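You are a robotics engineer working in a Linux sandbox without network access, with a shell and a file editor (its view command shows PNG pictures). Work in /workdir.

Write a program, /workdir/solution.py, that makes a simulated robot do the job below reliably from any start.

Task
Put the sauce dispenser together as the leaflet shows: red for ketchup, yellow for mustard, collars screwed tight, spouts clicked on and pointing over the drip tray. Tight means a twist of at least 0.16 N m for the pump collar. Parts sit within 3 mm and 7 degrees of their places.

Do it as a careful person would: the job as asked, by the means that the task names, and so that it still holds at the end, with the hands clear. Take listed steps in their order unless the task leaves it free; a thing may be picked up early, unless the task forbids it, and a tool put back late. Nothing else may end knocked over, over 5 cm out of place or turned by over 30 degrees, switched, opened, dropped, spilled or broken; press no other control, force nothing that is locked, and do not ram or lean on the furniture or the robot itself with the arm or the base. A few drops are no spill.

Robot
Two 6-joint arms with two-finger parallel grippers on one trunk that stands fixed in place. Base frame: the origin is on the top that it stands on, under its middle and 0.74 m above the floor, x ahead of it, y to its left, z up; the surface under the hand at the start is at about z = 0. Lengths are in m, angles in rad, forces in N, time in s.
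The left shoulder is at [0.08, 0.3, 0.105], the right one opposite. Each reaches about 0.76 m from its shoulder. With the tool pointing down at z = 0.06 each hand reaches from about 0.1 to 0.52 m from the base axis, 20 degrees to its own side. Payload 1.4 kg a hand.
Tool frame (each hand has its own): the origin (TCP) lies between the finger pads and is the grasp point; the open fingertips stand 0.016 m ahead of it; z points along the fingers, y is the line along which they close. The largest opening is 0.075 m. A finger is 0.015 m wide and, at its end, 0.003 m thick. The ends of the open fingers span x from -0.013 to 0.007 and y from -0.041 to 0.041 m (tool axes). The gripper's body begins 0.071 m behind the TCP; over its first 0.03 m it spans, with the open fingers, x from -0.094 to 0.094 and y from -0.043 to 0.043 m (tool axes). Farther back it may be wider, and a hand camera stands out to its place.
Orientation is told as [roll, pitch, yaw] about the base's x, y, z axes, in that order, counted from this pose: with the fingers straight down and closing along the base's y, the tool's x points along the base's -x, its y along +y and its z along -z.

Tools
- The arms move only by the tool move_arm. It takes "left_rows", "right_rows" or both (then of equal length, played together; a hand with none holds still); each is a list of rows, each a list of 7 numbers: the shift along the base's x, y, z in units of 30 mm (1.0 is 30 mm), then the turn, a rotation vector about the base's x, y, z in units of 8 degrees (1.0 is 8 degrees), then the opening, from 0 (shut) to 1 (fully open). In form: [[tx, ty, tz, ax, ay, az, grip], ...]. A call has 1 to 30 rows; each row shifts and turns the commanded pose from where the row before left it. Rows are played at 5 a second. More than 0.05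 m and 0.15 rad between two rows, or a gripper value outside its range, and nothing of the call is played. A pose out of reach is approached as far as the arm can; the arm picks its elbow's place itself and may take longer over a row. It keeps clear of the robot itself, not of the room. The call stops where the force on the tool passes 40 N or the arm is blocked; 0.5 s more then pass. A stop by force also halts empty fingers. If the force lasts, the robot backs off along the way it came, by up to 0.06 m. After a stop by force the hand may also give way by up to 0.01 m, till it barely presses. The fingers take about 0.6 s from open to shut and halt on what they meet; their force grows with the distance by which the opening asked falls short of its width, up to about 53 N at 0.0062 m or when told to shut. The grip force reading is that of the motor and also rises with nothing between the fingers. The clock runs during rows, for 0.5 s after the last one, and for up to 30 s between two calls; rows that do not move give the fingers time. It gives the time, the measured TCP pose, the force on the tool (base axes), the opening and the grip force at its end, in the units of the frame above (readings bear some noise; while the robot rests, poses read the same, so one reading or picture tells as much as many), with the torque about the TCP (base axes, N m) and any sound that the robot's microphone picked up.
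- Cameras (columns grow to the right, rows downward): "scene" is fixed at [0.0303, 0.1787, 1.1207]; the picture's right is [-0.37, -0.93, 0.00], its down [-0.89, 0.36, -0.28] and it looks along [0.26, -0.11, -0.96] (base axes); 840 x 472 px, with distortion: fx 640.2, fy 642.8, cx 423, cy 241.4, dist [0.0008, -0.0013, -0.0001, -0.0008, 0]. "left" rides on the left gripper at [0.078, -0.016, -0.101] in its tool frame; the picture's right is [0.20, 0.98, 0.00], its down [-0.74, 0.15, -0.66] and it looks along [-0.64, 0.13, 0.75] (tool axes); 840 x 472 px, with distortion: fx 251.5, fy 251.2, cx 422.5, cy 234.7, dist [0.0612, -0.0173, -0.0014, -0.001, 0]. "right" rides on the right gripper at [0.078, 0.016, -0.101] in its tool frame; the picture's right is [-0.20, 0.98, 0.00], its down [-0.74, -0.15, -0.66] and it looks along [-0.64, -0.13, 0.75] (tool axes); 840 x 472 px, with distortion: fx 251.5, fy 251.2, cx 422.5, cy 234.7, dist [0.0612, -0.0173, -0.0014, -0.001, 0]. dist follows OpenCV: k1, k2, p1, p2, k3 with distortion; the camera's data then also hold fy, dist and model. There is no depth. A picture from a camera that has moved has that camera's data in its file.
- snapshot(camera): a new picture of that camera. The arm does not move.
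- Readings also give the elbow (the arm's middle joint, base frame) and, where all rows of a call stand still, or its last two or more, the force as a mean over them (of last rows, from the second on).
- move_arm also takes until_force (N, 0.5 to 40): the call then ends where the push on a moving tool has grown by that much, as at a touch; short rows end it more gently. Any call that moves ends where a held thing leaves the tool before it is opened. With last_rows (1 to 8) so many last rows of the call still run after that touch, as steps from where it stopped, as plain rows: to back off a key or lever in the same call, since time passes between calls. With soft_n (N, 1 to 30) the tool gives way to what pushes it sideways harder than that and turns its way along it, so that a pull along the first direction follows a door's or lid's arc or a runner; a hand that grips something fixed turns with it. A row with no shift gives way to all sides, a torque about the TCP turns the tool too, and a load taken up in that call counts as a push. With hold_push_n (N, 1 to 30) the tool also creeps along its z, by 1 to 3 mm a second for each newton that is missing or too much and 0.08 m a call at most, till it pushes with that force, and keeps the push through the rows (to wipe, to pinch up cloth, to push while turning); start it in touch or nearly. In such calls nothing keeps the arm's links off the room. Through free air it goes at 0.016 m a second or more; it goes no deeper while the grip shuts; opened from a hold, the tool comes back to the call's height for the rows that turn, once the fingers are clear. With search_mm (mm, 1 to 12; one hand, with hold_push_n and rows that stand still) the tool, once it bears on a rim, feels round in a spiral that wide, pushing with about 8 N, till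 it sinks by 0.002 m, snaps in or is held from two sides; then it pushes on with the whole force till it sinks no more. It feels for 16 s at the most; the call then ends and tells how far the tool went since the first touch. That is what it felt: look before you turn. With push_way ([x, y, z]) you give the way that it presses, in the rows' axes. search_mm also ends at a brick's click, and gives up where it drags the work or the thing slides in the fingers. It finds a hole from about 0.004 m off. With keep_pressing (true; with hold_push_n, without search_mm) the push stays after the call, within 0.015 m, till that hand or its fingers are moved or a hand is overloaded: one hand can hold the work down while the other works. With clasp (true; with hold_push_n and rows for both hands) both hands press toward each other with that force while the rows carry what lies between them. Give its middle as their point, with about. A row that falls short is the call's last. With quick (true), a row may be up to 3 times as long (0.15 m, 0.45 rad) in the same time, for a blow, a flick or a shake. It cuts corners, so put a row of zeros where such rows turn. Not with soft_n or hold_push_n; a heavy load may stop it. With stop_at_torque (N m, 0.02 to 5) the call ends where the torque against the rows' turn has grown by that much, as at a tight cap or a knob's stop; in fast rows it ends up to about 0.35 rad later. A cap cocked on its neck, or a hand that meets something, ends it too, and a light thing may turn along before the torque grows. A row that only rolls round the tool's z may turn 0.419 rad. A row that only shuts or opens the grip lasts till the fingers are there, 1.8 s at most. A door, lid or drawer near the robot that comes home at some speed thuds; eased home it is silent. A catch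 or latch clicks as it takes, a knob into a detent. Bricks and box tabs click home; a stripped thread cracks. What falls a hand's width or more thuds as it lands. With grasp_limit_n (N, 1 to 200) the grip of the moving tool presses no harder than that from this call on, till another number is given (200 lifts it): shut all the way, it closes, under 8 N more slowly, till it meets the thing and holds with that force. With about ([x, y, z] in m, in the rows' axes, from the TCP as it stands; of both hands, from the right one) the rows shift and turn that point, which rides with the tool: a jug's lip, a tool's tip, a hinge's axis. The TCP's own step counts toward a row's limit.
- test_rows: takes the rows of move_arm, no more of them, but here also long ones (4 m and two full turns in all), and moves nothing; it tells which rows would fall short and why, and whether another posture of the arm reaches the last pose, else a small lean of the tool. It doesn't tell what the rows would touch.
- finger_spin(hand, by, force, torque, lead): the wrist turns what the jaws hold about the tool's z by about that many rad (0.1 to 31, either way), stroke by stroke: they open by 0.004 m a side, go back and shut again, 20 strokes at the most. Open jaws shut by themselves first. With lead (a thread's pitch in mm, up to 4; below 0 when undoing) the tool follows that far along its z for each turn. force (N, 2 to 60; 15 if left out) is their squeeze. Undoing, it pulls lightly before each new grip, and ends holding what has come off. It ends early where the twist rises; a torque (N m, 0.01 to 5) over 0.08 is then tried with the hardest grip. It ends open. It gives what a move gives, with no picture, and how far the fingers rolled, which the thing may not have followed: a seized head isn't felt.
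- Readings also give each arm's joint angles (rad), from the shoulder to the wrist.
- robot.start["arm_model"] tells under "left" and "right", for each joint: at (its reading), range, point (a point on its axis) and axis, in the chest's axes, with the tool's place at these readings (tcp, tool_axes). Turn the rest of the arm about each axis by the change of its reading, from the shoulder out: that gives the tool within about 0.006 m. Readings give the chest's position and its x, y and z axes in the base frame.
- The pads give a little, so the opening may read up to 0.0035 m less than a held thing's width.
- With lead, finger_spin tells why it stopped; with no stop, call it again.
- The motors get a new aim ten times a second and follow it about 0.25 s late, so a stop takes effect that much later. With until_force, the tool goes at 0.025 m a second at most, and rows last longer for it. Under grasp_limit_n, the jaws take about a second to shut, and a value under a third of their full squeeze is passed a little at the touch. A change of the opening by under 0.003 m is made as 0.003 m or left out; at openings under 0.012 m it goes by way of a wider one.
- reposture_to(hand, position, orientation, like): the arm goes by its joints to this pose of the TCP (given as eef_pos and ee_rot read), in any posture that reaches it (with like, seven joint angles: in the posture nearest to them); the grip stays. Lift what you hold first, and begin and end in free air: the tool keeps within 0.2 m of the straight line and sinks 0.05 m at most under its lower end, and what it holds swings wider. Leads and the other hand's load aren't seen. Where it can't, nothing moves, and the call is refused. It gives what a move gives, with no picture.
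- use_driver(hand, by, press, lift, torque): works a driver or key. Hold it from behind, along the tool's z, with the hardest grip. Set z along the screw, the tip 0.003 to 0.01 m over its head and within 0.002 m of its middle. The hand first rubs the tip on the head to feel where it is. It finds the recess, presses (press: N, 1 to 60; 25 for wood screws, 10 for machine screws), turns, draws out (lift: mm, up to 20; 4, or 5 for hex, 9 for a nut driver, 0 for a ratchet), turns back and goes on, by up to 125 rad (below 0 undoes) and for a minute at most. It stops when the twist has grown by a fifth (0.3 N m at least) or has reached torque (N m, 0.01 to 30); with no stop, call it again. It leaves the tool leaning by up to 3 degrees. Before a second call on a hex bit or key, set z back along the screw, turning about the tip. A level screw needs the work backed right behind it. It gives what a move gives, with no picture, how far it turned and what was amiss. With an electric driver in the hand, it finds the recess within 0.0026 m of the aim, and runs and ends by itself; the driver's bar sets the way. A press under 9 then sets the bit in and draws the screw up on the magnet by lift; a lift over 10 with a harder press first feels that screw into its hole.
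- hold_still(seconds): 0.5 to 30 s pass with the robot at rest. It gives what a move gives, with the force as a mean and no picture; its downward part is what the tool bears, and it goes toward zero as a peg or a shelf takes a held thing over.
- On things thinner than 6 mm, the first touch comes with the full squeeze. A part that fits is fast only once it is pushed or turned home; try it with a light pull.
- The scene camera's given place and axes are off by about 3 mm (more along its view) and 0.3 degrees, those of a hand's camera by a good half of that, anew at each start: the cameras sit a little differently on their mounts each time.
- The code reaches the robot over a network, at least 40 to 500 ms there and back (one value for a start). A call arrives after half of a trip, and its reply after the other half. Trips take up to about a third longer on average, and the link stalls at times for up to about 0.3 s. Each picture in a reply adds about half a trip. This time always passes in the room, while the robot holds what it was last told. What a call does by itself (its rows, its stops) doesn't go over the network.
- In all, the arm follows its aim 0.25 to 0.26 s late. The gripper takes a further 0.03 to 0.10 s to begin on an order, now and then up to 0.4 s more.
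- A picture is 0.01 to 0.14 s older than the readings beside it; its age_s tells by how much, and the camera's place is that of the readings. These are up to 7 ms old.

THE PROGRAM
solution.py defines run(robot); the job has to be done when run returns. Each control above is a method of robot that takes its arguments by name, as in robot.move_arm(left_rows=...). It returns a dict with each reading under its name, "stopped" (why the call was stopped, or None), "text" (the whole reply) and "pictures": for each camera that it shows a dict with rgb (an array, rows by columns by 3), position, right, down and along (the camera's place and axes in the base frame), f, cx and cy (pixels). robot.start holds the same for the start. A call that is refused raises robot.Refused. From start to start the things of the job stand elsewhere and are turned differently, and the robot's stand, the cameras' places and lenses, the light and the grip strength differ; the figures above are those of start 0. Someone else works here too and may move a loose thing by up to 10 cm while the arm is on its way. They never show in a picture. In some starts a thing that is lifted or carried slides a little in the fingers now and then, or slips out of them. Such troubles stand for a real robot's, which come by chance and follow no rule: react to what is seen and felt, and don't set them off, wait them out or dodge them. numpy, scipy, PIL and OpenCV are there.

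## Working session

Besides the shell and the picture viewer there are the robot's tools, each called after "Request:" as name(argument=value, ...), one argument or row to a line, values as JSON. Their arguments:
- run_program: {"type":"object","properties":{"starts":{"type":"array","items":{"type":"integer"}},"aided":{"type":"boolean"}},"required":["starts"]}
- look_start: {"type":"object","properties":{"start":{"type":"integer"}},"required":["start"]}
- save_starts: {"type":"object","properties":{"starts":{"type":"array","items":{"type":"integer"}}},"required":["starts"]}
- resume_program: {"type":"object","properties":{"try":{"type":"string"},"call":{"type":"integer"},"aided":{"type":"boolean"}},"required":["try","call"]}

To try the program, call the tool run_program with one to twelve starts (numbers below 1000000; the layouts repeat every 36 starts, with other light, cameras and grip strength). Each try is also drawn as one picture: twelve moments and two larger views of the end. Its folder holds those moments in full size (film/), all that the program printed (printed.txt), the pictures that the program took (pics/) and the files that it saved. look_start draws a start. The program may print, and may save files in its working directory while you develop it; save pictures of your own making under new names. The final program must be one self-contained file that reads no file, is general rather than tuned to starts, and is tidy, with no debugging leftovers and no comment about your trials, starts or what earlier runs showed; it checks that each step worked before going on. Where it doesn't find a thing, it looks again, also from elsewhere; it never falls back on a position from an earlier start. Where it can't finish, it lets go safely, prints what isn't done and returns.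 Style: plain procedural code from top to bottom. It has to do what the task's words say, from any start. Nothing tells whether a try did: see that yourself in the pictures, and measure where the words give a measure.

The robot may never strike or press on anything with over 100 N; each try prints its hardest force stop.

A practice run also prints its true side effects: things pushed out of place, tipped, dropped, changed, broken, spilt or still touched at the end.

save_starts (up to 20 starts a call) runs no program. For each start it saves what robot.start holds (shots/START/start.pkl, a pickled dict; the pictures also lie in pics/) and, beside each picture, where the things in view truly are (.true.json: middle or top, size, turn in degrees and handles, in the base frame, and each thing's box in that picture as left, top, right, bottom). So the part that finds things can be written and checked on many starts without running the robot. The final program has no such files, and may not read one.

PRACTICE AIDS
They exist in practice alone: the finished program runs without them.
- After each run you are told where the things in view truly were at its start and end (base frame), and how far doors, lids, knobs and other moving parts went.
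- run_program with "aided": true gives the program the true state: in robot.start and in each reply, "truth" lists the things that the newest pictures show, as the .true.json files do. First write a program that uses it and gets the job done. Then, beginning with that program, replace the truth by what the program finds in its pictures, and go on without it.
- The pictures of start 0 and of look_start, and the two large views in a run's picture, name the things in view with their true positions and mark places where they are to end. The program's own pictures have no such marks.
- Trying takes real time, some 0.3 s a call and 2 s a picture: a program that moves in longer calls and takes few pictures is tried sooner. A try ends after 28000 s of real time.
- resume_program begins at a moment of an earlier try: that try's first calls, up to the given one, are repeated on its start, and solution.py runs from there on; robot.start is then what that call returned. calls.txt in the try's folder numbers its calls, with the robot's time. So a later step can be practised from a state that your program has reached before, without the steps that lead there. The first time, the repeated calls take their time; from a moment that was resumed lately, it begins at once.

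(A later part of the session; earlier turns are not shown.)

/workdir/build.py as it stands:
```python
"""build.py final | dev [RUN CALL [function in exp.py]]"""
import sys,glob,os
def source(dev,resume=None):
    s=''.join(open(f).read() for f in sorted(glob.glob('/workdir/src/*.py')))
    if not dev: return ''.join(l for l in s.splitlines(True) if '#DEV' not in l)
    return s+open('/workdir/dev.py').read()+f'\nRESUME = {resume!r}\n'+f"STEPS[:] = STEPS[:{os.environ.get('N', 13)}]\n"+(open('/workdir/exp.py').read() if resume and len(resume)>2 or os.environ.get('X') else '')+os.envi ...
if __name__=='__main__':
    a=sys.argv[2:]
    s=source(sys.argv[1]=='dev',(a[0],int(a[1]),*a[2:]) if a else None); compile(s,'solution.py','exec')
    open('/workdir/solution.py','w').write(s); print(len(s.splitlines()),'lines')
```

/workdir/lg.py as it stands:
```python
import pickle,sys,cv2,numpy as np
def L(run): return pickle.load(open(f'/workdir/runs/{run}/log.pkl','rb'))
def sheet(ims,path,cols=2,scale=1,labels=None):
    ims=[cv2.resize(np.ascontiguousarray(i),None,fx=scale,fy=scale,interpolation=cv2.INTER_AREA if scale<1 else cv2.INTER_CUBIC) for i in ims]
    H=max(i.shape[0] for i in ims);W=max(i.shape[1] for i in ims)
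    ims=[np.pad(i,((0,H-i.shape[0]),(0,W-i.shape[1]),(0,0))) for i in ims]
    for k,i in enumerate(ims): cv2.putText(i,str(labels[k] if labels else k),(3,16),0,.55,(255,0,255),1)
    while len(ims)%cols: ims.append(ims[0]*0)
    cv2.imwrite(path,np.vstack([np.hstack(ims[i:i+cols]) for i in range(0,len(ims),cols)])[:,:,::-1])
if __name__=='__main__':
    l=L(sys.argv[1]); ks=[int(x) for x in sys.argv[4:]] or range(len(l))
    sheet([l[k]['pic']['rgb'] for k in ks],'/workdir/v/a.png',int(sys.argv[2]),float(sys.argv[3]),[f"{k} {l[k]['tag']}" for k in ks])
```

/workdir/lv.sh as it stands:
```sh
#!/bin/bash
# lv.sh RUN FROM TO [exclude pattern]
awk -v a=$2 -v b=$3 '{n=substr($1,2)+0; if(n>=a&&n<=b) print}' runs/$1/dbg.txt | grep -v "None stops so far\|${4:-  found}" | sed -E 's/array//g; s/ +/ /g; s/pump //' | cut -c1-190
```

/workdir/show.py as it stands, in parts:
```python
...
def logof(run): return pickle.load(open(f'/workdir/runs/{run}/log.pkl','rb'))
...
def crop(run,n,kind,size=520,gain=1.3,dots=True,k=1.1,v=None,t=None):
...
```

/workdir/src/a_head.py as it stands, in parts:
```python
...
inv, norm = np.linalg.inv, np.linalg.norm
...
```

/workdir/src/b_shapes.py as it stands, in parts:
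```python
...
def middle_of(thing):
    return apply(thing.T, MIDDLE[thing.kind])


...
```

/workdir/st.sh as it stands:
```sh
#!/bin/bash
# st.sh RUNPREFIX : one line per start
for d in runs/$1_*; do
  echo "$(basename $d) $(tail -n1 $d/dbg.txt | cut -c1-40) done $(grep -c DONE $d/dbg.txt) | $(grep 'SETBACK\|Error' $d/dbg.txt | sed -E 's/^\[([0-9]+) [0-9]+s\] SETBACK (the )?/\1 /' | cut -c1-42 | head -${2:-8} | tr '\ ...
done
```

Request:
run_program(
  starts=[163,164,165,166,167,168,169,170,171],
  aided=true,
)

```text
start 163: the program ran to its end; ended at 1636 s after 956 calls; force stops 0; side effects: none; picture: runs/055_start163/film.png
truly, at the start (base frame, m): sauce dispenser middle [0.355, 0.102, 0.052], turned -92.0 degrees; drip tray middle [0.481, 0.336, 0.011], turned 107.0 degrees; pump barrel middle [0.527, 0.074, 0.049], turned 79.0 degrees; valve ball middle [0.247, -0.056, 0.01], turned 123.0 degrees; pump spring middle [0.331, 0.574, 0.02], turned -19.0 degrees; pump plunger middle [0.193, 0.112, 0.04], turned 77.0 degrees; pump barrel middle [0.402, -0.099, 0.049], turned 31.0 degrees; valve ball middle [0.486, -0.286, 0.01], turned -150.0 degrees; pump spring middle [0.227, 0.189, 0.02], turned -178.0 degrees; pump plunger middle [0.23, 0.254, 0.04], turned 92.0 degrees; pump collar middle [0.371, 0.311, 0.02], turned 64.0 degrees; pump spout middle [0.182, 0.397, 0.015], turned -25.0 degrees; pump collar middle [0.348, -0.214, 0.02], turned 136.0 degrees; pump spout middle [0.608, -0.187, 0.015], turned 55.0 degrees; ball rest middle [0.48, -0.16, 0.007], turned -90.0 degrees; leaflet middle [0.702, 0.122, 0.133], turned -84.0 degrees
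truly, at the end (base frame, m): sauce dispenser middle [0.355, 0.102, 0.052], turned -92.0 degrees; drip tray middle [0.303, 0.104, 0.015], turned 87.0 degrees; pump plunger middle [0.389, 0.161, 0.135], turned 81.0 degrees; pump plunger middle [0.384, 0.041, 0.135], turned 168.0 degrees; pump collar middle [0.389, 0.161, 0.112], turned 50.0 degrees; pump spout middle [0.354, 0.162, 0.178], turned -92.0 degrees; pump collar middle [0.384, 0.041, 0.112], turned 165.0 degrees; pump spout middle [0.349, 0.042, 0.178], turned -92.0 degrees
Setback: dropped for a test
The dispenser is put together.

start 164: the program ran to its end; ended at 1534 s after 836 calls; force stops 0; side effects: sw ball0 on the floor; picture: runs/055_start164/film.png
truly, at the start (base frame, m): sauce dispenser middle [0.375, 0.164, 0.052], turned -89.0 degrees; drip tray middle [0.206, 0.326, 0.011], turned -63.0 degrees; pump barrel middle [0.277, 0.545, 0.049], turned -167.0 degrees; valve ball middle [0.486, -0.112, 0.024], turned 86.0 degrees; pump spring middle [0.303, 0.349, 0.02], turned -92.0 degrees; pump plunger middle [0.552, -0.067, 0.04], turned 111.0 degrees; pump barrel middle [0.47, -0.244, 0.049], turned -100.0 degrees; valve ball middle [0.543, -0.257, 0.01], turned 0.0 degrees; pump spring middle [0.577, 0.104, 0.02], turned 88.0 degrees; pump plunger middle [0.506, 0.255, 0.04], turned 19.0 degrees; pump collar middle [0.53, 0.176, 0.02], turned -54.0 degrees; pump spout middle [0.206, 0.136, 0.015], turned -63.0 degrees; pump collar middle [0.284, -0.176, 0.02], turned 177.0 degrees; pump spout middle [0.217, -0.032, 0.015], turned -4.0 degrees; ball rest middle [0.453, -0.081, 0.007], turned -69.0 degrees; leaflet middle [0.721, 0.143, 0.133], turned -89.0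 degrees
truly, at the end (base frame, m): sauce dispenser middle [0.375, 0.164, 0.052], turned -89.0 degrees; drip tray middle [0.323, 0.162, 0.015], turned 91.0 degrees; pump barrel middle [0.406, 0.225, 0.078], turned 133.0 degrees; pump spring middle [0.303, 0.349, 0.02], turned -92.0 degrees; pump plunger middle [0.552, -0.067, 0.04], turned 111.0 degrees; pump barrel middle [0.407, 0.105, 0.078], turned -57.0 degrees; pump spring middle [0.577, 0.104, 0.02], turned 88.0 degrees; pump plunger middle [0.506, 0.255, 0.04], turned 19.0 degrees; pump collar middle [0.53, 0.176, 0.02], turned -54.0 degrees; pump spout middle [0.206, 0.136, 0.015], turned -63.0 degrees; pump collar middle [0.284, -0.176, 0.02], turned 177.0 degrees; pump spout middle [0.217, -0.032, 0.015], turned -4.0 degrees
Setback: the fingers don't have the ball by its middle
Setback: the ball is no longer where it was
Setback: the fingers don't have the ball by its middle
Setback: the fingers don't have the ball by its middle
Setback: the ball is no longer where it was
Setback: the fingers missed the ball
Setback: no hand can grasp the ball
Setback: the fingers missed the ball
Setback: no hand can grasp the ball
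Setback: the fingers missed the ball
Setback: no hand can grasp the ball
Setback: the fingers missed the ball
Setback: no hand can grasp the ball
Not done: ball (yellow), spring (red), spring (yellow), plunger (red), plunger (yellow), collar (red), collar (yellow), spout (red), spout (yellow)

start 165: the program ran to its end; ended at 1510 s after 998 calls; force stops 0; side effects: none; picture: runs/055_start165/film.png
truly, at the start (base frame, m): sauce dispenser middle [0.317, 0.068, 0.052], turned -91.0 degrees; drip tray middle [0.469, 0.403, 0.011], turned 102.0 degrees; pump barrel middle [0.15, 0.023, 0.049], turned -12.0 degrees; valve ball middle [0.448, -0.044, 0.01], turned 118.0 degrees; pump spring middle [0.192, 0.181, 0.02], turned 172.0 degrees; pump plunger middle [0.323, -0.182, 0.04], turned -66.0 degrees; pump barrel middle [0.408, -0.111, 0.049], turned -60.0 degrees; valve ball middle [0.515, -0.234, 0.01], turned -29.0 degrees; pump spring middle [0.439, 0.239, 0.02], turned 16.0 degrees; pump plunger middle [0.444, 0.13, 0.04], turned -131.0 degrees; pump collar middle [0.138, 0.42, 0.02], turned -161.0 degrees; pump spout middle [0.25, 0.293, 0.015], turned 177.0 degrees; pump collar middle [0.217, -0.119, 0.02], turned 94.0 degrees; pump spout middle [0.462, -0.323, 0.015], turned 95.0 degrees; ball rest middle [0.43, -0.21, 0.007], turned -90.0 degrees; leaflet middle [0.658, 0.093, 0.133], turned -92.0 degrees
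truly, at the end (base frame, m): sauce dispenser middle [0.317, 0.068, 0.052], turned -91.0 degrees; drip tray middle [0.265, 0.067, 0.015], turned 89.0 degrees; pump plunger middle [0.349, 0.128, 0.135], turned -43.0 degrees; pump plunger middle [0.348, 0.007, 0.135], turned -145.0 degrees; pump collar middle [0.348, 0.008, 0.112], turned -86.0 degrees; pump spout middle [0.312, 0.128, 0.177], turned -90.0 degrees; pump collar middle [0.35, 0.128, 0.112], turned 120.0 degrees; pump spout middle [0.313, 0.007, 0.178], turned -90.0 degrees; ball rest middle [0.43, -0.21, 0.007], turned -90.0 degrees
Setback: dropped for a test
The dispenser is put together.

start 166: the program ran to its end; ended at 1414 s after 956 calls; force stops 0; side effects: none; picture: runs/055_start166/film.png
truly, at the start (base frame, m): sauce dispenser middle [0.269, -0.067, 0.052], turned 159.0 degrees; drip tray middle [0.627, 0.194, 0.011], turned 5.0 degrees; pump barrel middle [0.453, -0.196, 0.049], turned 94.0 degrees; valve ball middle [0.556, -0.053, 0.01], turned 133.0 degrees; pump spring middle [0.261, 0.086, 0.02], turned 66.0 degrees; pump plunger middle [0.584, -0.357, 0.04], turned -97.0 degrees; pump barrel middle [0.483, -0.046, 0.049], turned 125.0 degrees; valve ball middle [0.505, -0.433, 0.01], turned 76.0 degrees; pump spring middle [0.31, -0.389, 0.02], turned -109.0 degrees; pump plunger middle [0.398, 0.395, 0.04], turned 15.0 degrees; pump collar middle [0.459, 0.057, 0.02], turned -10.0 degrees; pump spout middle [0.434, 0.251, 0.015], turned -94.0 degrees; pump collar middle [0.331, -0.248, 0.02], turned -66.0 degrees; pump spout middle [0.239, -0.275, 0.015], turned 5.0 degrees; ball rest middle [0.48, -0.36, 0.007], turned -90.0 degrees; leaflet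 middle [0.721, -0.083, 0.133], turned -90.0 degrees
truly, at the end (base frame, m): sauce dispenser middle [0.269, -0.067, 0.052], turned 159.0 degrees; drip tray middle [0.286, -0.019, 0.015], turned -22.0 degrees; pump plunger middle [0.313, -0.118, 0.135], turned -49.0 degrees; pump plunger middle [0.201, -0.075, 0.135], turned -73.0 degrees; pump collar middle [0.201, -0.075, 0.112], turned 9.0 degrees; pump spout middle [0.327, -0.086, 0.178], turned 158.0 degrees; pump collar middle [0.313, -0.118, 0.112], turned -69.0 degrees; pump spout middle [0.214, -0.042, 0.178], turned 159.0 degrees; ball rest middle [0.48, -0.36, 0.007], turned -90.0 degrees
Setback: dropped for a test
The dispenser is put together.

start 167: the program ran to its end; ended at 1569 s after 1015 calls; force stops 0; side effects: none; picture: runs/055_start167/film.png
truly, at the start (base frame, m): sauce dispenser middle [0.278, -0.028, 0.052], turned 169.0 degrees; drip tray middle [0.532, 0.303, 0.011], turned -105.0 degrees; pump barrel middle [0.488, -0.039, 0.049], turned 77.0 degrees; valve ball middle [0.576, -0.289, 0.01], turned -35.0 degrees; pump spring middle [0.121, 0.174, 0.02], turned -154.0 degrees; pump plunger middle [0.377, -0.327, 0.04], turned 56.0 degrees; pump barrel middle [0.25, -0.183, 0.049], turned 18.0 degrees; valve ball middle [0.48, -0.431, 0.01], turned 176.0 degrees; pump spring middle [0.57, -0.382, 0.02], turned 3.0 degrees; pump plunger middle [0.545, -0.132, 0.04], turned 55.0 degrees; pump collar middle [0.413, 0.35, 0.02], turned -1.0 degrees; pump spout middle [0.406, 0.25, 0.015], turned 154.0 degrees; pump collar middle [0.357, -0.41, 0.02], turned 15.0 degrees; pump spout middle [0.196, -0.263, 0.015], turned -109.0 degrees; ball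 rest middle [0.48, -0.36, 0.007], turned -90.0 degrees; leaflet middle [0.7, -0.033, 0.133], turned -91.0 degrees
truly, at the end (base frame, m): sauce dispenser middle [0.278, -0.028, 0.052], turned 169.0 degrees; drip tray middle [0.289, 0.023, 0.015], turned 169.0 degrees; pump collar middle [0.213, -0.048, 0.112], turned -62.0 degrees; pump spout middle [0.338, -0.034, 0.178], turned 169.0 degrees; pump collar middle [0.331, -0.069, 0.112], turned 76.0 degrees; pump spout middle [0.22, -0.013, 0.178], turned 169.0 degrees; ball rest middle [0.48, -0.36, 0.007], turned -90.0 degrees
Setback: dropped for a test
The dispenser is put together.

start 168: the program ran to its end; ended at 1654 s after 959 calls; force stops 0; side effects: none; picture: runs/055_start168/film.png
truly, at the start (base frame, m): sauce dispenser middle [0.289, 0.114, 0.052], turned -117.0 degrees; drip tray middle [0.525, 0.34, 0.011], turned -102.0 degrees; pump barrel middle [0.434, 0.304, 0.049], turned -69.0 degrees; valve ball middle [0.553, 0.128, 0.01], turned -35.0 degrees; pump spring middle [0.356, 0.568, 0.02], turned 94.0 degrees; pump plunger middle [0.385, -0.141, 0.04], turned 65.0 degrees; pump barrel middle [0.312, -0.087, 0.049], turned -150.0 degrees; valve ball middle [0.513, -0.07, 0.01], turned -97.0 degrees; pump spring middle [0.579, -0.018, 0.02], turned -149.0 degrees; pump plunger middle [0.334, 0.289, 0.04], turned -28.0 degrees; pump collar middle [0.424, 0.456, 0.02], turned -155.0 degrees; pump collar middle [0.59, -0.178, 0.02], turned -67.0 degrees; pump spout middle [0.475, 0.073, 0.015], turned 163.0 degrees; ball rest middle [0.48, -0.16, 0.007], turned -90.0 degrees; leaflet middle [0.713, 0.171, 0.133], turned -91.0 degrees; yellow mustard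 refill middle [0.73, -0.5, 0.13], turned -85.0 degrees
truly, at the end (base frame, m): sauce dispenser middle [0.289, 0.114, 0.052], turned -117.0 degrees; drip tray middle [0.242, 0.138, 0.015], turned -117.0 degrees; pump plunger middle [0.345, 0.153, 0.135], turned 86.0 degrees; pump plunger middle [0.289, 0.046, 0.135], turned -98.0 degrees; pump collar middle [0.345, 0.152, 0.112], turned 155.0 degrees; pump spout middle [0.313, 0.169, 0.178], turned -117.0 degrees; pump collar middle [0.29, 0.046, 0.112], turned -21.0 degrees; pump spout middle [0.258, 0.062, 0.178], turned -118.0 degrees
Setback: the spring is no longer where it was
Setback: dropped for a test
The dispenser is put together.

start 169: the program ran to its end; ended at 2184 s after 1107 calls; force stops 0; side effects: none; picture: runs/055_start169/film.png
truly, at the start (base frame, m): sauce dispenser middle [0.416, 0.121, 0.052], turned -135.0 degrees; drip tray middle [0.784, 0.19, 0.011], turned 162.0 degrees; pump barrel middle [0.604, 0.207, 0.049], turned -75.0 degrees; valve ball middle [0.247, -0.09, 0.01], turned -141.0 degrees; pump spring middle [0.395, 0.295, 0.02], turned 122.0 degrees; pump plunger middle [0.332, -0.07, 0.04], turned -131.0 degrees; pump barrel middle [0.184, -0.03, 0.049], turned -99.0 degrees; valve ball middle [0.379, -0.24, 0.01], turned 52.0 degrees; pump spring middle [0.174, -0.146, 0.02], turned -86.0 degrees; pump plunger middle [0.426, 0.434, 0.04], turned 14.0 degrees; pump collar middle [0.615, 0.411, 0.02], turned -2.0 degrees; pump spout middle [0.561, 0.033, 0.015], turned -129.0 degrees; pump collar middle [0.307, -0.276, 0.02], turned 23.0 degrees; pump spout middle [0.502, -0.011, 0.015], turned 54.0 degrees; ball rest middle [0.297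, -0.17, 0.007], turned -135.0 degrees; leaflet middle [0.666, -0.126, 0.133], turned -134.0 degrees
truly, at the end (base frame, m): sauce dispenser middle [0.416, 0.121, 0.052], turned -135.0 degrees; drip tray middle [0.38, 0.159, 0.015], turned -135.0 degrees; pump plunger middle [0.481, 0.142, 0.135], turned -97.0 degrees; pump plunger middle [0.395, 0.057, 0.135], turned -56.0 degrees; pump collar middle [0.481, 0.141, 0.112], turned -35.0 degrees; pump spout middle [0.456, 0.167, 0.178], turned -136.0 degrees; pump collar middle [0.396, 0.057, 0.112], turned 98.0 degrees; pump spout middle [0.371, 0.082, 0.178], turned -136.0 degrees; yellow mustard refill middle [0.233, -0.587, 0.13], turned -130.0 degrees
Setback: the tray slipped out of the fingers
Setback: dropped for a test
The dispenser is put together.

start 170: the program ran to its end; ended at 1915 s after 1345 calls; force stops 0; side effects: none; picture: runs/055_start170/film.png
truly, at the start (base frame, m): sauce dispenser middle [0.305, 0.136, 0.052], turned 18.0 degrees; drip tray middle [0.521, 0.453, 0.011], turned 103.0 degrees; pump barrel middle [0.449, 0.301, 0.049], turned 176.0 degrees; pump spring middle [0.313, 0.472, 0.02], turned -22.0 degrees; pump plunger middle [0.197, -0.141, 0.04], turned -70.0 degrees; pump barrel middle [0.509, -0.004, 0.049], turned -1.0 degrees; valve ball middle [0.492, -0.083, 0.01], turned 43.0 degrees; pump spring middle [0.36, -0.113, 0.02], turned -8.0 degrees; pump plunger middle [0.556, 0.189, 0.04], turned -86.0 degrees; pump collar middle [0.367, 0.57, 0.02], turned -38.0 degrees; pump spout middle [0.302, 0.37, 0.015], turned 172.0 degrees; pump collar middle [0.311, -0.284, 0.02], turned 176.0 degrees; pump spout middle [0.181, -0.078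, 0.015], turned -75.0 degrees; ball rest middle [0.48, -0.16, 0.007], turned -90.0 degrees; leaflet middle [0.711, 0.14, 0.133], turned -87.0 degrees; yellow mustard refill middle [0.73, -0.5, 0.13], turned -85.0 degrees
truly, at the end (base frame, m): sauce dispenser middle [0.306, 0.136, 0.052], turned 19.0 degrees; pump plunger middle [0.239, 0.147, 0.135], turned -40.0 degrees; pump plunger middle [0.353, 0.185, 0.135], turned -76.0 degrees; pump collar middle [0.239, 0.147, 0.112], turned -128.0 degrees; pump spout middle [0.249, 0.113, 0.178], turned 18.0 degrees; pump collar middle [0.353, 0.185, 0.112], turned -137.0 degrees; pump spout middle [0.363, 0.151, 0.178], turned 17.0 degrees
Setback: dropped for a test
Setback: the hand can't get to the collar
Setback: the dispenser is no longer where it was
Setback: no room to set the collar down
Setback: the collar can't be lined up
Setback: the collar has been moved
Setback: the collar won't go into its place
The dispenser is put together.

start 171: the program ran to its end; ended at 1644 s after 1156 calls; force stops 0; side effects: none; picture: runs/055_start171/film.png
truly, at the start (base frame, m): sauce dispenser middle [0.447, 0.107, 0.052], turned -9.0 degrees; drip tray middle [0.545, 0.516, 0.011], turned 55.0 degrees; pump barrel middle [0.194, 0.092, 0.049], turned 137.0 degrees; valve ball middle [0.558, -0.231, 0.01], turned -155.0 degrees; pump spring middle [0.361, -0.05, 0.02], turned -18.0 degrees; pump plunger middle [0.407, -0.103, 0.04], turned 25.0 degrees; pump barrel middle [0.302, -0.19, 0.049], turned -19.0 degrees; valve ball middle [0.321, -0.25, 0.01], turned 97.0 degrees; pump spring middle [0.276, 0.058, 0.02], turned -100.0 degrees; pump plunger middle [0.343, 0.298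, 0.04], turned 172.0 degrees; pump collar middle [0.397, 0.48, 0.02], turned 13.0 degrees; pump spout middle [0.265, 0.463, 0.015], turned -57.0 degrees; pump collar middle [0.393, -0.29, 0.02], turned 58.0 degrees; pump spout middle [0.251, -0.071, 0.015], turned 119.0 degrees; ball rest middle [0.48, -0.16, 0.007], turned -90.0 degrees; leaflet middle [0.72, 0.124, 0.133], turned -89.0 degrees
truly, at the end (base frame, m): sauce dispenser middle [0.447, 0.107, 0.052], turned -9.0 degrees; drip tray middle [0.439, 0.055, 0.015], turned -9.0 degrees; pump plunger middle [0.393, 0.148, 0.135], turned 49.0 degrees; pump collar middle [0.393, 0.148, 0.112], turned -42.0 degrees; pump spout middle [0.387, 0.113, 0.178], turned -8.0 degrees; pump collar middle [0.511, 0.129, 0.112], turned 73.0 degrees; pump spout middle [0.505, 0.094, 0.178], turned -9.0 degrees
Setback: dropped for a test
The dispenser is put together.
```

```bash
cd /workdir && ./st.sh 055 && grep -H -A2 "lies" runs/055_*/dbg.txt | grep "lies\|found" | cut -c1-170 | sed 's#runs/##; s#/dbg.txt##'; awk '/DONE ball red/{f=1} f' runs/055_start164/dbg.txt | head -60 | cut -c1-210
```

```text
055_start163 [956 1635s] cpu 110 rss 435 done 13 | 426 dropped for a test;
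055_start164 [836 1534s] cpu 141 rss 452 done 4 | 211 fingers don't have the ball by its mid;253 ball is no longer where it was;347 fingers don't have the ball by its mid;368 fingers don't have the ball by its mid;374 ball is no longer where it was;562 fingers missed the ball;562 no hand can grasp the ball;653 fingers missed the ball;
055_start165 [998 1510s] cpu 126 rss 440 done 13 | 327 dropped for a test;
055_start166 [956 1413s] cpu 104 rss 442 done 13 | 184 dropped for a test;
055_start167 [1015 1568s] cpu 111 rss 444 done 13 | 879 dropped for a test;
055_start168 [959 1652s] cpu 109 rss 438 done 13 | 301 spring is no longer where it was;443 dropped for a test;
055_start169 [1107 2182s] cpu 115 rss 433 done 13 | 110 tray slipped out of the fingers;526 dropped for a test;
055_start170 [1345 1915s] cpu 137 rss 449 done 13 | 628 dropped for a test;687 hand can't get to the collar;716 dispenser is no longer where it was;718 no room to set the collar down;825 collar can't be lined up;867 collar has been moved;1025 collar won't go into its place;
055_start171 [1156 1643s] cpu 115 rss 441 done 13 | 447 dropped for a test;
055_start163:[426 674s]   lies ('pump plunger', [0.387, 0.161, 0.135], 81.0, 0, [0.095, 0.175])
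055_start163-[453 726s]   found plunger yellow [1.34 1.02] [0.197 0.18 ] err [-0.2 -1.1 -0.5]
055_start165:[327 466s]   lies ('pump spring', [0.365, 0.073, 0.11], 2.0, 0, [0.09, 0.13])
055_start165-[405 615s]   found spring None [0.8] [0.363 0.077] err [-2.  4.  0.]
055_start166:[184 304s]   lies ('pump barrel', [0.251, -0.096, 0.139], 164.0, 0, [0.09, 0.187])
055_start166-[210 344s]   found barrel None [1.29] [ 0.251 -0.099] err [-0.1 -3.1 -0.5]
055_start167:[879 1358s]   lies ('pump spout', [0.204, -0.228, 0.012], 147.0, 90, [-0.013, 0.037])
055_start167-[916 1418s]   found spout yellow [1.22] [ 0.221 -0.264] err [-2.7 -5.  -0.3 -0. ]
055_start168:[443 734s]   lies ('pump plunger', [0.32, 0.108, 0.13], -61.0, 0, [0.09, 0.17])
055_start168-[468 780s]   found plunger yellow [1.33] [0.319 0.107] err [-1.4 -0.7 -0. ]
055_start169:[526 979s]   lies ('pump plunger', [0.436, 0.1, 0.13], -43.0, 0, [0.09, 0.17])
055_start169-[552 1039s]   found plunger yellow [1.3] [0.434 0.102] err [-1.6  2.2  0. ]
055_start170:[628 918s]   lies ('pump collar', [0.239, 0.147, 0.112], -128.0, 0, [0.092, 0.132])
055_start170-[653 956s]   found collar None [1.14] [0.327 0.118] err [-0.6 -2.9  0.9]
055_start171:[447 596s]   lies ('pump plunger', [0.456, 0.146, 0.13], 139.0, 0, [0.09, 0.17])
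055_start171-[474 633s]   found plunger yellow [1.33] [0.456 0.145] err [ 0.3 -0.9  0. ]
[249 419s] DONE ball red
[250 419s] PICK ball right 2.04 tilt 18 36 at [ 0.483 -0.112] to [0.405 0.105 0.132] 
[253 425s]   loose ball 0.0 0.0 [ 0.043  0.042 -0.   ] err [-147.7   42.2   13.5]
[253 425s] SETBACK the ball is no longer where it was
[329 573s]   found ball None [1.33] [ 0.628 -0.153] err [-3.   1.  -0.5]
[329 573s] PICK ball right 2.22 tilt 39 42 at [ 0.628 -0.153] to [0.405 0.105 0.132] 
[333 583s]   loose ball 0.61 0.55 [-19.335  -4.987   0.   ] err [-22.3  -4.   -0.5]
[343 595s]   touched [23.7, 20.8, 12.3, 12.1, 10.4] -5.7 slack 0.4
[344 595s]   loose ball 0.35 0.43 [ 0.31   0.811 -0.   ] err [-22.   -3.2  -0.5]
[346 598s]   miss [ 0.25  -0.299 -1.553]
[347 600s] SETBACK the fingers don't have the ball by its middle
[350 603s] PICK ball right 2.23 tilt 33 48 at [ 0.609 -0.157] to [0.405 0.105 0.132] 
[353 607s]   loose ball 0.65 0.53 [7.095 8.215 0.   ] err [-20.9   1.   -0.5]
[364 621s]   touched [27.2, 25.2, 17.2, 17.2, 11.5, 11.5, 11.4] -5.3 slack 0.4
[365 621s]   loose ball 0.2 0.48 [0.769 1.68  0.   ] err [-20.2   2.7  -0.5]
[367 623s]   miss [ 1.705  0.694 -0.085]
[368 626s] SETBACK the fingers don't have the ball by its middle
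[371 629s] PICK ball right 2.5 tilt 48 42 at [ 0.617 -0.147] to [0.405 0.105 0.132] 
[374 634s]   loose ball 0.0 0.0 [ -6.022 -28.009  -0.   ] err [-118.2  -42.3   -0.5]
[374 634s] SETBACK the ball is no longer where it was
[453 791s]   found ball None [1.32] [ 0.725 -0.131] err [-4.   2.  -0.5]
[453 791s] DRAG ball right 15.7 [-0.095 -0.055  0.   ] tilt 56 ('valve ball', [0.729, -0.133, 0.01], -144.0, 87, [-0.001, 0.02])
[459 813s]   loose ball 0.63 0.39 [-13.876   6.195   0.   ] err [-17.9   8.2  -0.5]
[466 821s]   on top [32.8, 32.3] [0.438 0.794 4.889]
[469 828s]   dragged [0.3, -0.7, -0.1] ('valve ball', [0.729, -0.133, 0.01], -144.0, 87, [-0.001, 0.02])
[544 974s]   found ball None [1.32] [ 0.725 -0.131] err [-4.   2.  -0.5]
[544 974s] DRAG ball right 15.7 [-0.095 -0.055  0.   ] tilt 56 ('valve ball', [0.729, -0.133, 0.01], -144.0, 87, [-0.001, 0.02])
[551 997s]   loose ball 0.63 0.6 [-12.022   6.359   0.   ] err [-16.    8.4  -0.5]
[562 1009s] SETBACK the fingers missed the ball
[562 1009s] SETBACK no hand can grasp the ball
[637 1152s]   found ball None [1.08] [ 0.725 -0.131] err [-4.   2.  -0.5]
[637 1152s] DRAG ball right 15.7 [-0.095 -0.055  0.   ] tilt 56 ('valve ball', [0.729, -0.133, 0.01], -144.0, 87, [-0.001, 0.02])
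[643 1170s]   loose ball 0.65 0.54 [-12.175   6.128   0.   ] err [-16.2   8.1  -0.5]
[653 1181s] SETBACK the fingers missed the ball
[653 1181s] SETBACK no hand can grasp the ball
[725 1320s]   found ball None [1.07] [ 0.725 -0.131] err [-4.   2.  -0.5]
[725 1320s] DRAG ball right 15.7 [-0.095 -0.055  0.   ] tilt 56 ('valve ball', [0.729, -0.133, 0.01], -144.0, 87, [-0.001, 0.02])
[731 1339s]   loose ball 0.65 0.61 [-12.154   6.383   0.   ] err [-16.2   8.4  -0.5]
[743 1352s] SETBACK the fingers missed the ball
[743 1352s] SETBACK no hand can grasp the ball
[816 1494s]   found ball None [1.08] [ 0.725 -0.131] err [-4.   2.  -0.5]
[816 1494s] DRAG ball right 15.7 [-0.095 -0.055  0.   ] tilt 56 ('valve ball', [0.729, -0.133, 0.01], -144.0, 87, [-0.001, 0.02])
[822 1513s]   loose ball 0.64 0.52 [-11.659   6.863   0.   ] err [-15.7   8.9  -0.5]
[833 1525s] SETBACK the fingers missed the ball
[833 1525s] SETBACK no hand can grasp the ball
[835 1527s]   NOTE move_arm None heard: thud, thud, thud
[836 1528s]   NOTE move_arm None heard: thud
[836 1534s] cpu 141 rss 452
```

```bash
cd /workdir && ./lv.sh 055_start164 190 250 | cut -c1-200; python3 show.py 055_start164 | tr ' ' '\n' | awk -F: '$1>190 && $1<470 && $2!="around"' | tr '\n' ' '; cat > t18.py <<'EOF'
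from show import *
run=sys.argv[1]; kind=sys.argv[2]; k=float(sys.argv[3]); ims=[];labs=[]
for n in map(int,sys.argv[4:]):
    ims.append(crop(run,n,kind,420,1.2,True,k)); labs.append(str(n))
sheet(ims,'/workdir/v/a.png',3,1,labs)
EOF
```

```text
[190 332s] lowered [-0.518 -0.505 -2.269] [1.0, 1.3, 0.9]
[193 336s] seated 0.75 [-0.059 0.361 -0.052 -0.235 0.134 0. ] bear 0.77 [-1.963 0.441 -1.072 0.199 0.293 -0.146] ('barrel', [0.407, 0.105, 0.078], -57.0, 0, [0.029, 0.126])
[193 336s] DONE barrel yellow
[194 336s] PICK ball left 2.07 tilt 36 21 at [ 0.484 -0.112] to [0.403 0.225 0.133] 
[199 350s] loose ball 0.54 0.53 [ 1.399 -0.557 -0. ] err [-1.1 -0.1 -0.5]
[203 355s] loose ball 0.46 0.46 [-1.661 0.182 0. ] err [-2.8 0.1 -0.5]
[210 363s] miss [-0.268 0.679 -3.187]
[211 365s] SETBACK the fingers don't have the ball by its middle
[214 368s] PICK ball right 2.21 tilt 21 54 at [ 0.54 -0.256] to [0.403 0.225 0.133] 
[219 382s] loose ball 0.55 0.64 [-5.743 -1.852 0. ] err [-8.7 -0.9 -0.5]
[229 393s] touched [24.7, 20.7, 20.5, 16.3, 16.0, 13.3] -3.9 slack 1.1
[230 393s] loose ball 0.6 0.59 [ 0.007 0.896 -0. ] err [-8.7 0. -0.5]
[231 395s] miss [1.303 0.176 0.367]
[233 399s] lifted 17.7 held 0.81 0.80 [ 0.307 0.344 -0.14 -0.357 0.318 -0.007] err [-9.2 -0.5 25.5]
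[236 407s] refit dispenser [0.64 0.72 0.57 0.43 0.67 0.72 0.56 0.41 0.52]
[246 416s] lined 2 5 0.7 bear 0.76 [-2.592 2.077 0.263 0.239 0.246 -0.464] held 0.81 0.80 [ 0.307 0.344 -0.14 -0.357 0.318 -0.007] rel (([-3.7, -3. , 0.1]), 35)
[249 419s] mouth 0.85 bear 0.75 [-2.889 2.504 0.633 0.303 0.258 -0.316]
[249 419s] DONE ball red
[250 419s] PICK ball right 2.04 tilt 18 36 at [ 0.483 -0.112] to [0.405 0.105 0.132] 
193:seated 199:loose 203:loose 219:loose 230:loose 236:high 246:hover 249:seated 253:loose 259:scene 264:scene 333:loose 344:loose 353:loose 365:loose 374:loose 380:scene 385:scene 459:loose 
```

```bash
cd /workdir && python3 t18.py 055_start164 ball 5 199 203 333 344 365 459; python3 - <<'EOF'
from show import *
lg=logof('055_start164')
ok=[c for c in lg['calls'] if isinstance(c[2],dict)]
for n in list(range(203,212))+list(range(344,348))+list(range(365,369)):
    c=ok[n]; h='left' if n<300 else 'right'
    if h+'_eef_pos' in c[2]: print(n,c[0],c[2][h+'_eef_pos'],c[2][h+'_ee_rot'],c[2][h+'_force'],c[2][h+'_opening'],c[2][h+'_grasp_force'])
for m in lg['views']:
    if m['n'] in (199,203,214,219,333,344,353,365): print(m['n'],[t['centre'] for t in m['truth'] if 'ball' in t['name']], m['extra']['slack']['right'][:3,3])
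print(lg['views'][-1]['calibration'])
EOF
```

```text
204 move_arm [0.4806, -0.1193, 0.0497] [-0.021, -0.695, -0.344] [-4.0, 4.4, -1.7] 0.0405 0.0
205 move_arm [0.4792, -0.119, 0.0485] [-0.019, -0.688, -0.347] [-0.9, 1.1, 0.2] 0.0405 0.1
206 move_arm [0.4796, -0.1199, 0.0484] [-0.014, -0.691, -0.358] [0.1, 0.1, 0.2] 0.0405 0.0
207 reposture_to [0.4793, -0.1201, 0.0486] [-0.014, -0.691, -0.358] [-1.3, 1.8, 0.0] 0.0405 0.0
208 move_arm [0.4796, -0.1198, 0.0471] [-0.01, -0.691, -0.36] [-1.2, 0.8, 0.2] 0.0405 0.1
209 move_arm [0.4801, -0.1193, 0.047] [-0.009, -0.691, -0.358] [-0.3, 0.4, 0.4] 0.0405 0.0
210 move_arm [0.4799, -0.1195, 0.0469] [-0.009, -0.691, -0.36] [2.4, -2.7, 2.2] 0.0405 0.1
211 move_arm [0.4799, -0.1193, 0.0467] [-0.009, -0.691, -0.36] [1.9, -2.2, 0.7] 0.0 12.1
345 move_arm [0.6145, -0.1642, 0.0097] [0.044, -0.637, 0.358] [0.2, -0.1, 0.8] 0.0405 0.1
346 move_arm [0.6139, -0.162, 0.0099] [0.056, -0.637, 0.352] [-0.5, -0.4, -0.2] 0.0405 0.0
347 move_arm [0.6141, -0.1624, 0.01] [0.056, -0.637, 0.352] [0.8, -0.9, 0.4] 0.0 13.9
366 move_arm [0.6196, -0.1524, 0.0112] [-0.008, -0.529, 0.066] [-3.2, -1.4, -1.1] 0.0411 0.0
367 move_arm [0.6199, -0.1524, 0.0114] [-0.007, -0.531, 0.063] [-1.3, -0.5, -0.1] 0.0411 0.1
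368 move_arm [0.62, -0.1526, 0.0115] [-0.007, -0.531, 0.063] [-1.7, -0.5, -0.1] 0.0 5.6
199 [[0.486, -0.112, 0.024], [0.543, -0.257, 0.01], [0.453, -0.081, 0.007]] [0. 0. 0.]
203 [[0.486, -0.112, 0.024], [0.543, -0.257, 0.01], [0.453, -0.081, 0.007]] [0. 0. 0.]
219 [[0.631, -0.154, 0.01], [0.543, -0.257, 0.01], [0.45, -0.078, 0.007]] [0.    0.    0.001]
333 [[0.631, -0.154, 0.01], [0.45, -0.078, 0.007]] [0. 0. 0.]
344 [[0.631, -0.154, 0.01], [0.45, -0.078, 0.007]] [0.    0.    0.006]
353 [[0.637, -0.15, 0.01], [0.45, -0.078, 0.007]] [0. 0. 0.]
365 [[0.637, -0.15, 0.01], [0.45, -0.078, 0.007]] [0.    0.    0.006]
{'left': array([ 0.008, -0.   , -0.009,  0.044, -0.017, -0.001,  0.005, -0.001, -0.002, -0.001, -0.   , -0.   , -0.002, -0.009,  0.   ]), 'right': array([-0.001,  0.006,  0.008, -0.08 ,  0.016,  0.04 , -0.02 ,  0.   ,  0.007, -0.001, -0.   ,  0.001,  0.002, -0.008, -0.   ])}
```

View /workdir/v/a.png

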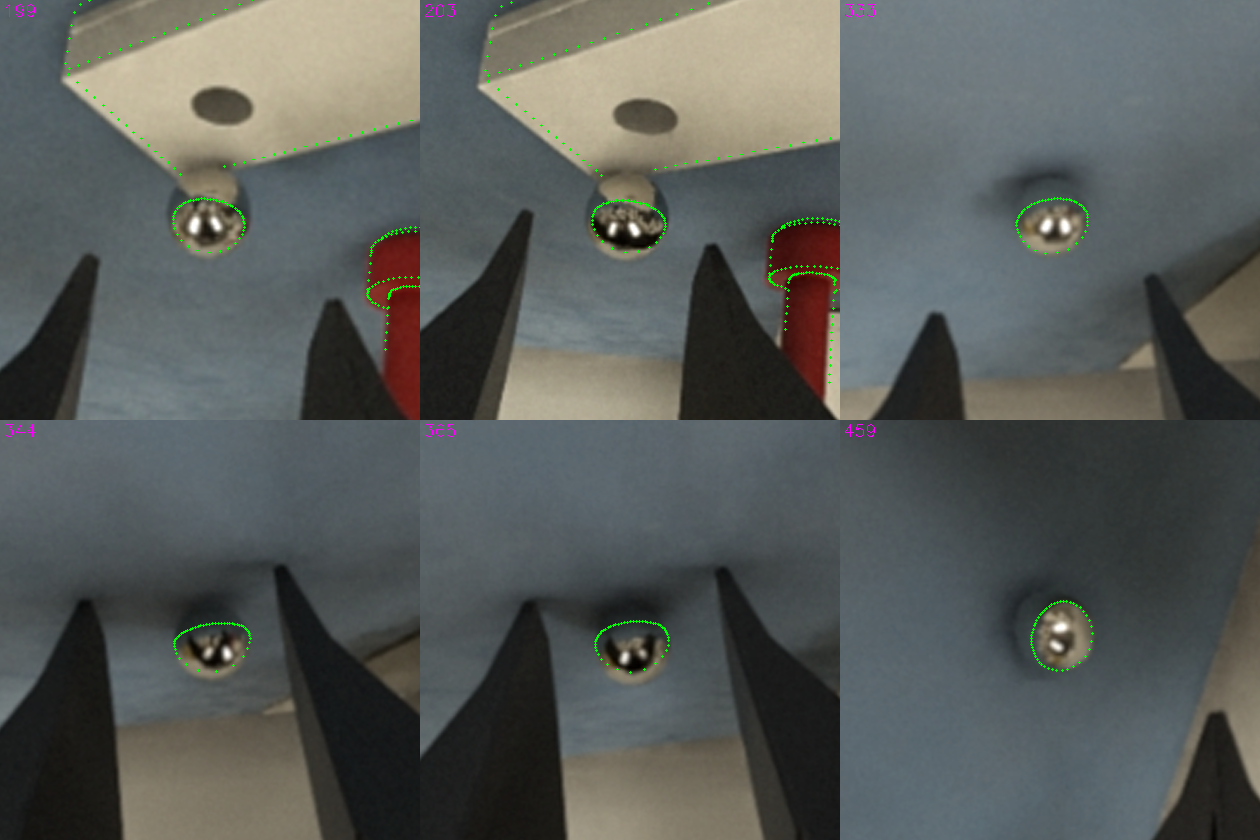

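```bash
cd /workdir && cat > t19.py <<'EOF'
from show import *
import re
rows=[]
for d in sorted(glob.glob('runs/0[45]*')):
    if not os.path.exists(d+'/dbg.txt') or d[5:8]<'044': continue
    lines=open(d+'/dbg.txt').read().split('\n')
    if not any('PICK '+sys.argv[1] in l for l in lines): continue
    try: lg=logof(d[5:])
    except Exception: continue
    vs={m['n']:m for m in lg['views']}
    for i,l in enumerate(lines):
        if 'PICK '+sys.argv[1] in l:
            tilt=int(l.split()[7]); looks=[]; out=None; touch=None; miss=None
            for x in lines[i+1:i+14]:
                n=int(re.match(r'\[(\d+)',x).group(1)) if x.startswith('[') else 0
                if ' loose ' in x: looks.append(n)
                if 'touched' in x: touch=float(x.split('slack')[0].split()[-1])
                if ' miss ' in x: miss=float(x.strip(' ]').replace('[',' ').split()[-1])
                if 'lifted' in x: out=x.split()[3]; break
                if 'SETBACK' in x: out=x.split('SETBACK')[1][:30]; break
            if len(looks)<2 or looks[1] not in vs: continue
            m=vs[looks[1]]; t=min((t for t in m['things'] if t.kind==sys.argv[1] and t.state=='loose'),key=lambda t:norm(t.T[:3,3]-m['T'][:3,3]),default=None)
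            if t is None: continue
            r=middle_of(t)-m['T'][:3,3]; ang=np.degrees(np.arccos(-r[2]/norm(r)))
            rows.append((round(ang),d[5:],tilt,'rest' if t.T[2,3]>.005 and sys.argv[1]=='ball' else '',touch,miss,out))
for lo,hi in ((0,45),(45,52),(52,58),(58,64),(64,70),(70,90)):
    rs=[r for r in rows if lo<=r[0]<hi]; ok=[float(r[6]) for r in rs if r[6] and r[6][0]!=' ']
    print(lo,hi,len(rs),'failed',len(rs)-len(ok),'opening',np.round(np.percentile(ok,[0,10,50]),1) if ok else '')
for r in sorted(rows,key=lambda r:r[0]):
    if r[0]>=66 or r[3] or r[6] and r[6][0]==' ': print(r)
EOF
timeout 500 python3 t19.py ball
```

```text
0 45 30 failed 1 opening [17.4 17.5 17.6]
45 52 41 failed 1 opening [17.3 17.4 17.5]
52 58 12 failed 0 opening [17.3 17.5 17.5]
58 64 8 failed 0 opening [17.3 17.4 17.4]
64 70 20 failed 2 opening [17.4 17.4 17.5]
70 90 15 failed 3 opening [17.4 17.4 17.5]
(33, '044_start70', 0, '', 1.0, None, ' the ball is no longer where i')
(46, '044_start71', 12, 'rest', None, -0.498, '17.5')
(46, '051_start129', 12, '', 8.8, 0.946, " the fingers don't have the ba")
(46, '052_start143', 12, 'rest', None, -0.719, '17.4')
(49, '052_start143', 21, 'rest', -1.0, 0.422, '17.7')
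(56, '044_start71', 24, 'rest', -2.8, -1.005, '17.5')
(66, '045_start89', 30, '', -1.2, 0.033, '17.5')
(66, '052_start141', 30, '', -1.3, -1.167, '17.4')
(66, '052_start144', 30, '', -0.9, -0.173, '17.6')
(67, '055_start164', 36, 'rest', None, -3.187, " the fingers don't have the ba")
(68, '050_start124', 33, '', -2.8, -0.253, '17.4')
(68, '050_start128', 36, 'rest', None, -0.933, '17.5')
(68, '051_start130', 33, '', -2.2, 0.438, '17.4')
(68, '051_start132', 33, '', -0.8, 0.679, '17.7')
(68, '051_start134', 33, '', -2.9, 0.046, '17.7')
(68, '052_start141', 33, '', -1.4, -1.657, '17.4')
(68, '055_start164', 33, '', -5.3, -0.085, " the fingers don't have the ba")
(68, '055_start166', 33, '', -3.4, -0.316, '17.4')
(68, '055_start167', 33, '', -3.1, -1.595, '17.5')
(69, '053_start141', 33, '', -0.6, -1.126, '17.4')
(69, '055_start168', 33, '', -1.7, -1.495, '17.5')
(71, '050_start124', 36, '', -2.0, -1.543, '17.4')
(73, '053_start151', 39, '', -2.2, -1.632, '17.5')
(74, '045_start90', 39, '', -0.5, -1.382, '17.5')
(74, '050_start126', 39, '', -1.8, 0.005, '17.5')
(74, '055_start164', 39, '', -5.7, -1.553, " the fingers don't have the ba")
(75, '044_start77', 39, '', -0.1, -0.645, '17.6')
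(76, '051_start132', 42, '', -2.0, -1.927, '17.7')
(77, '045_start86', 42, '', -0.3, -0.277, '17.7')
(77, '050_start125', 42, '', -3.1, -0.91, '17.4')
(77, '055_start168', 42, '', -2.3, 0.212, '17.5')
(80, '050_start122', 45, '', -0.3, 0.086, '17.6')
(80, '053_start151', 45, '', 10.0, None, ' the ball is no longer where i')
(81, '053_start149', 45, '', -0.1, -1.485, '17.6')
(83, '045_start89', 48, '', -2.0, -0.93, '17.5')
(83, '053_start151', 48, '', -2.3, None, ' the ball has been moved')
```

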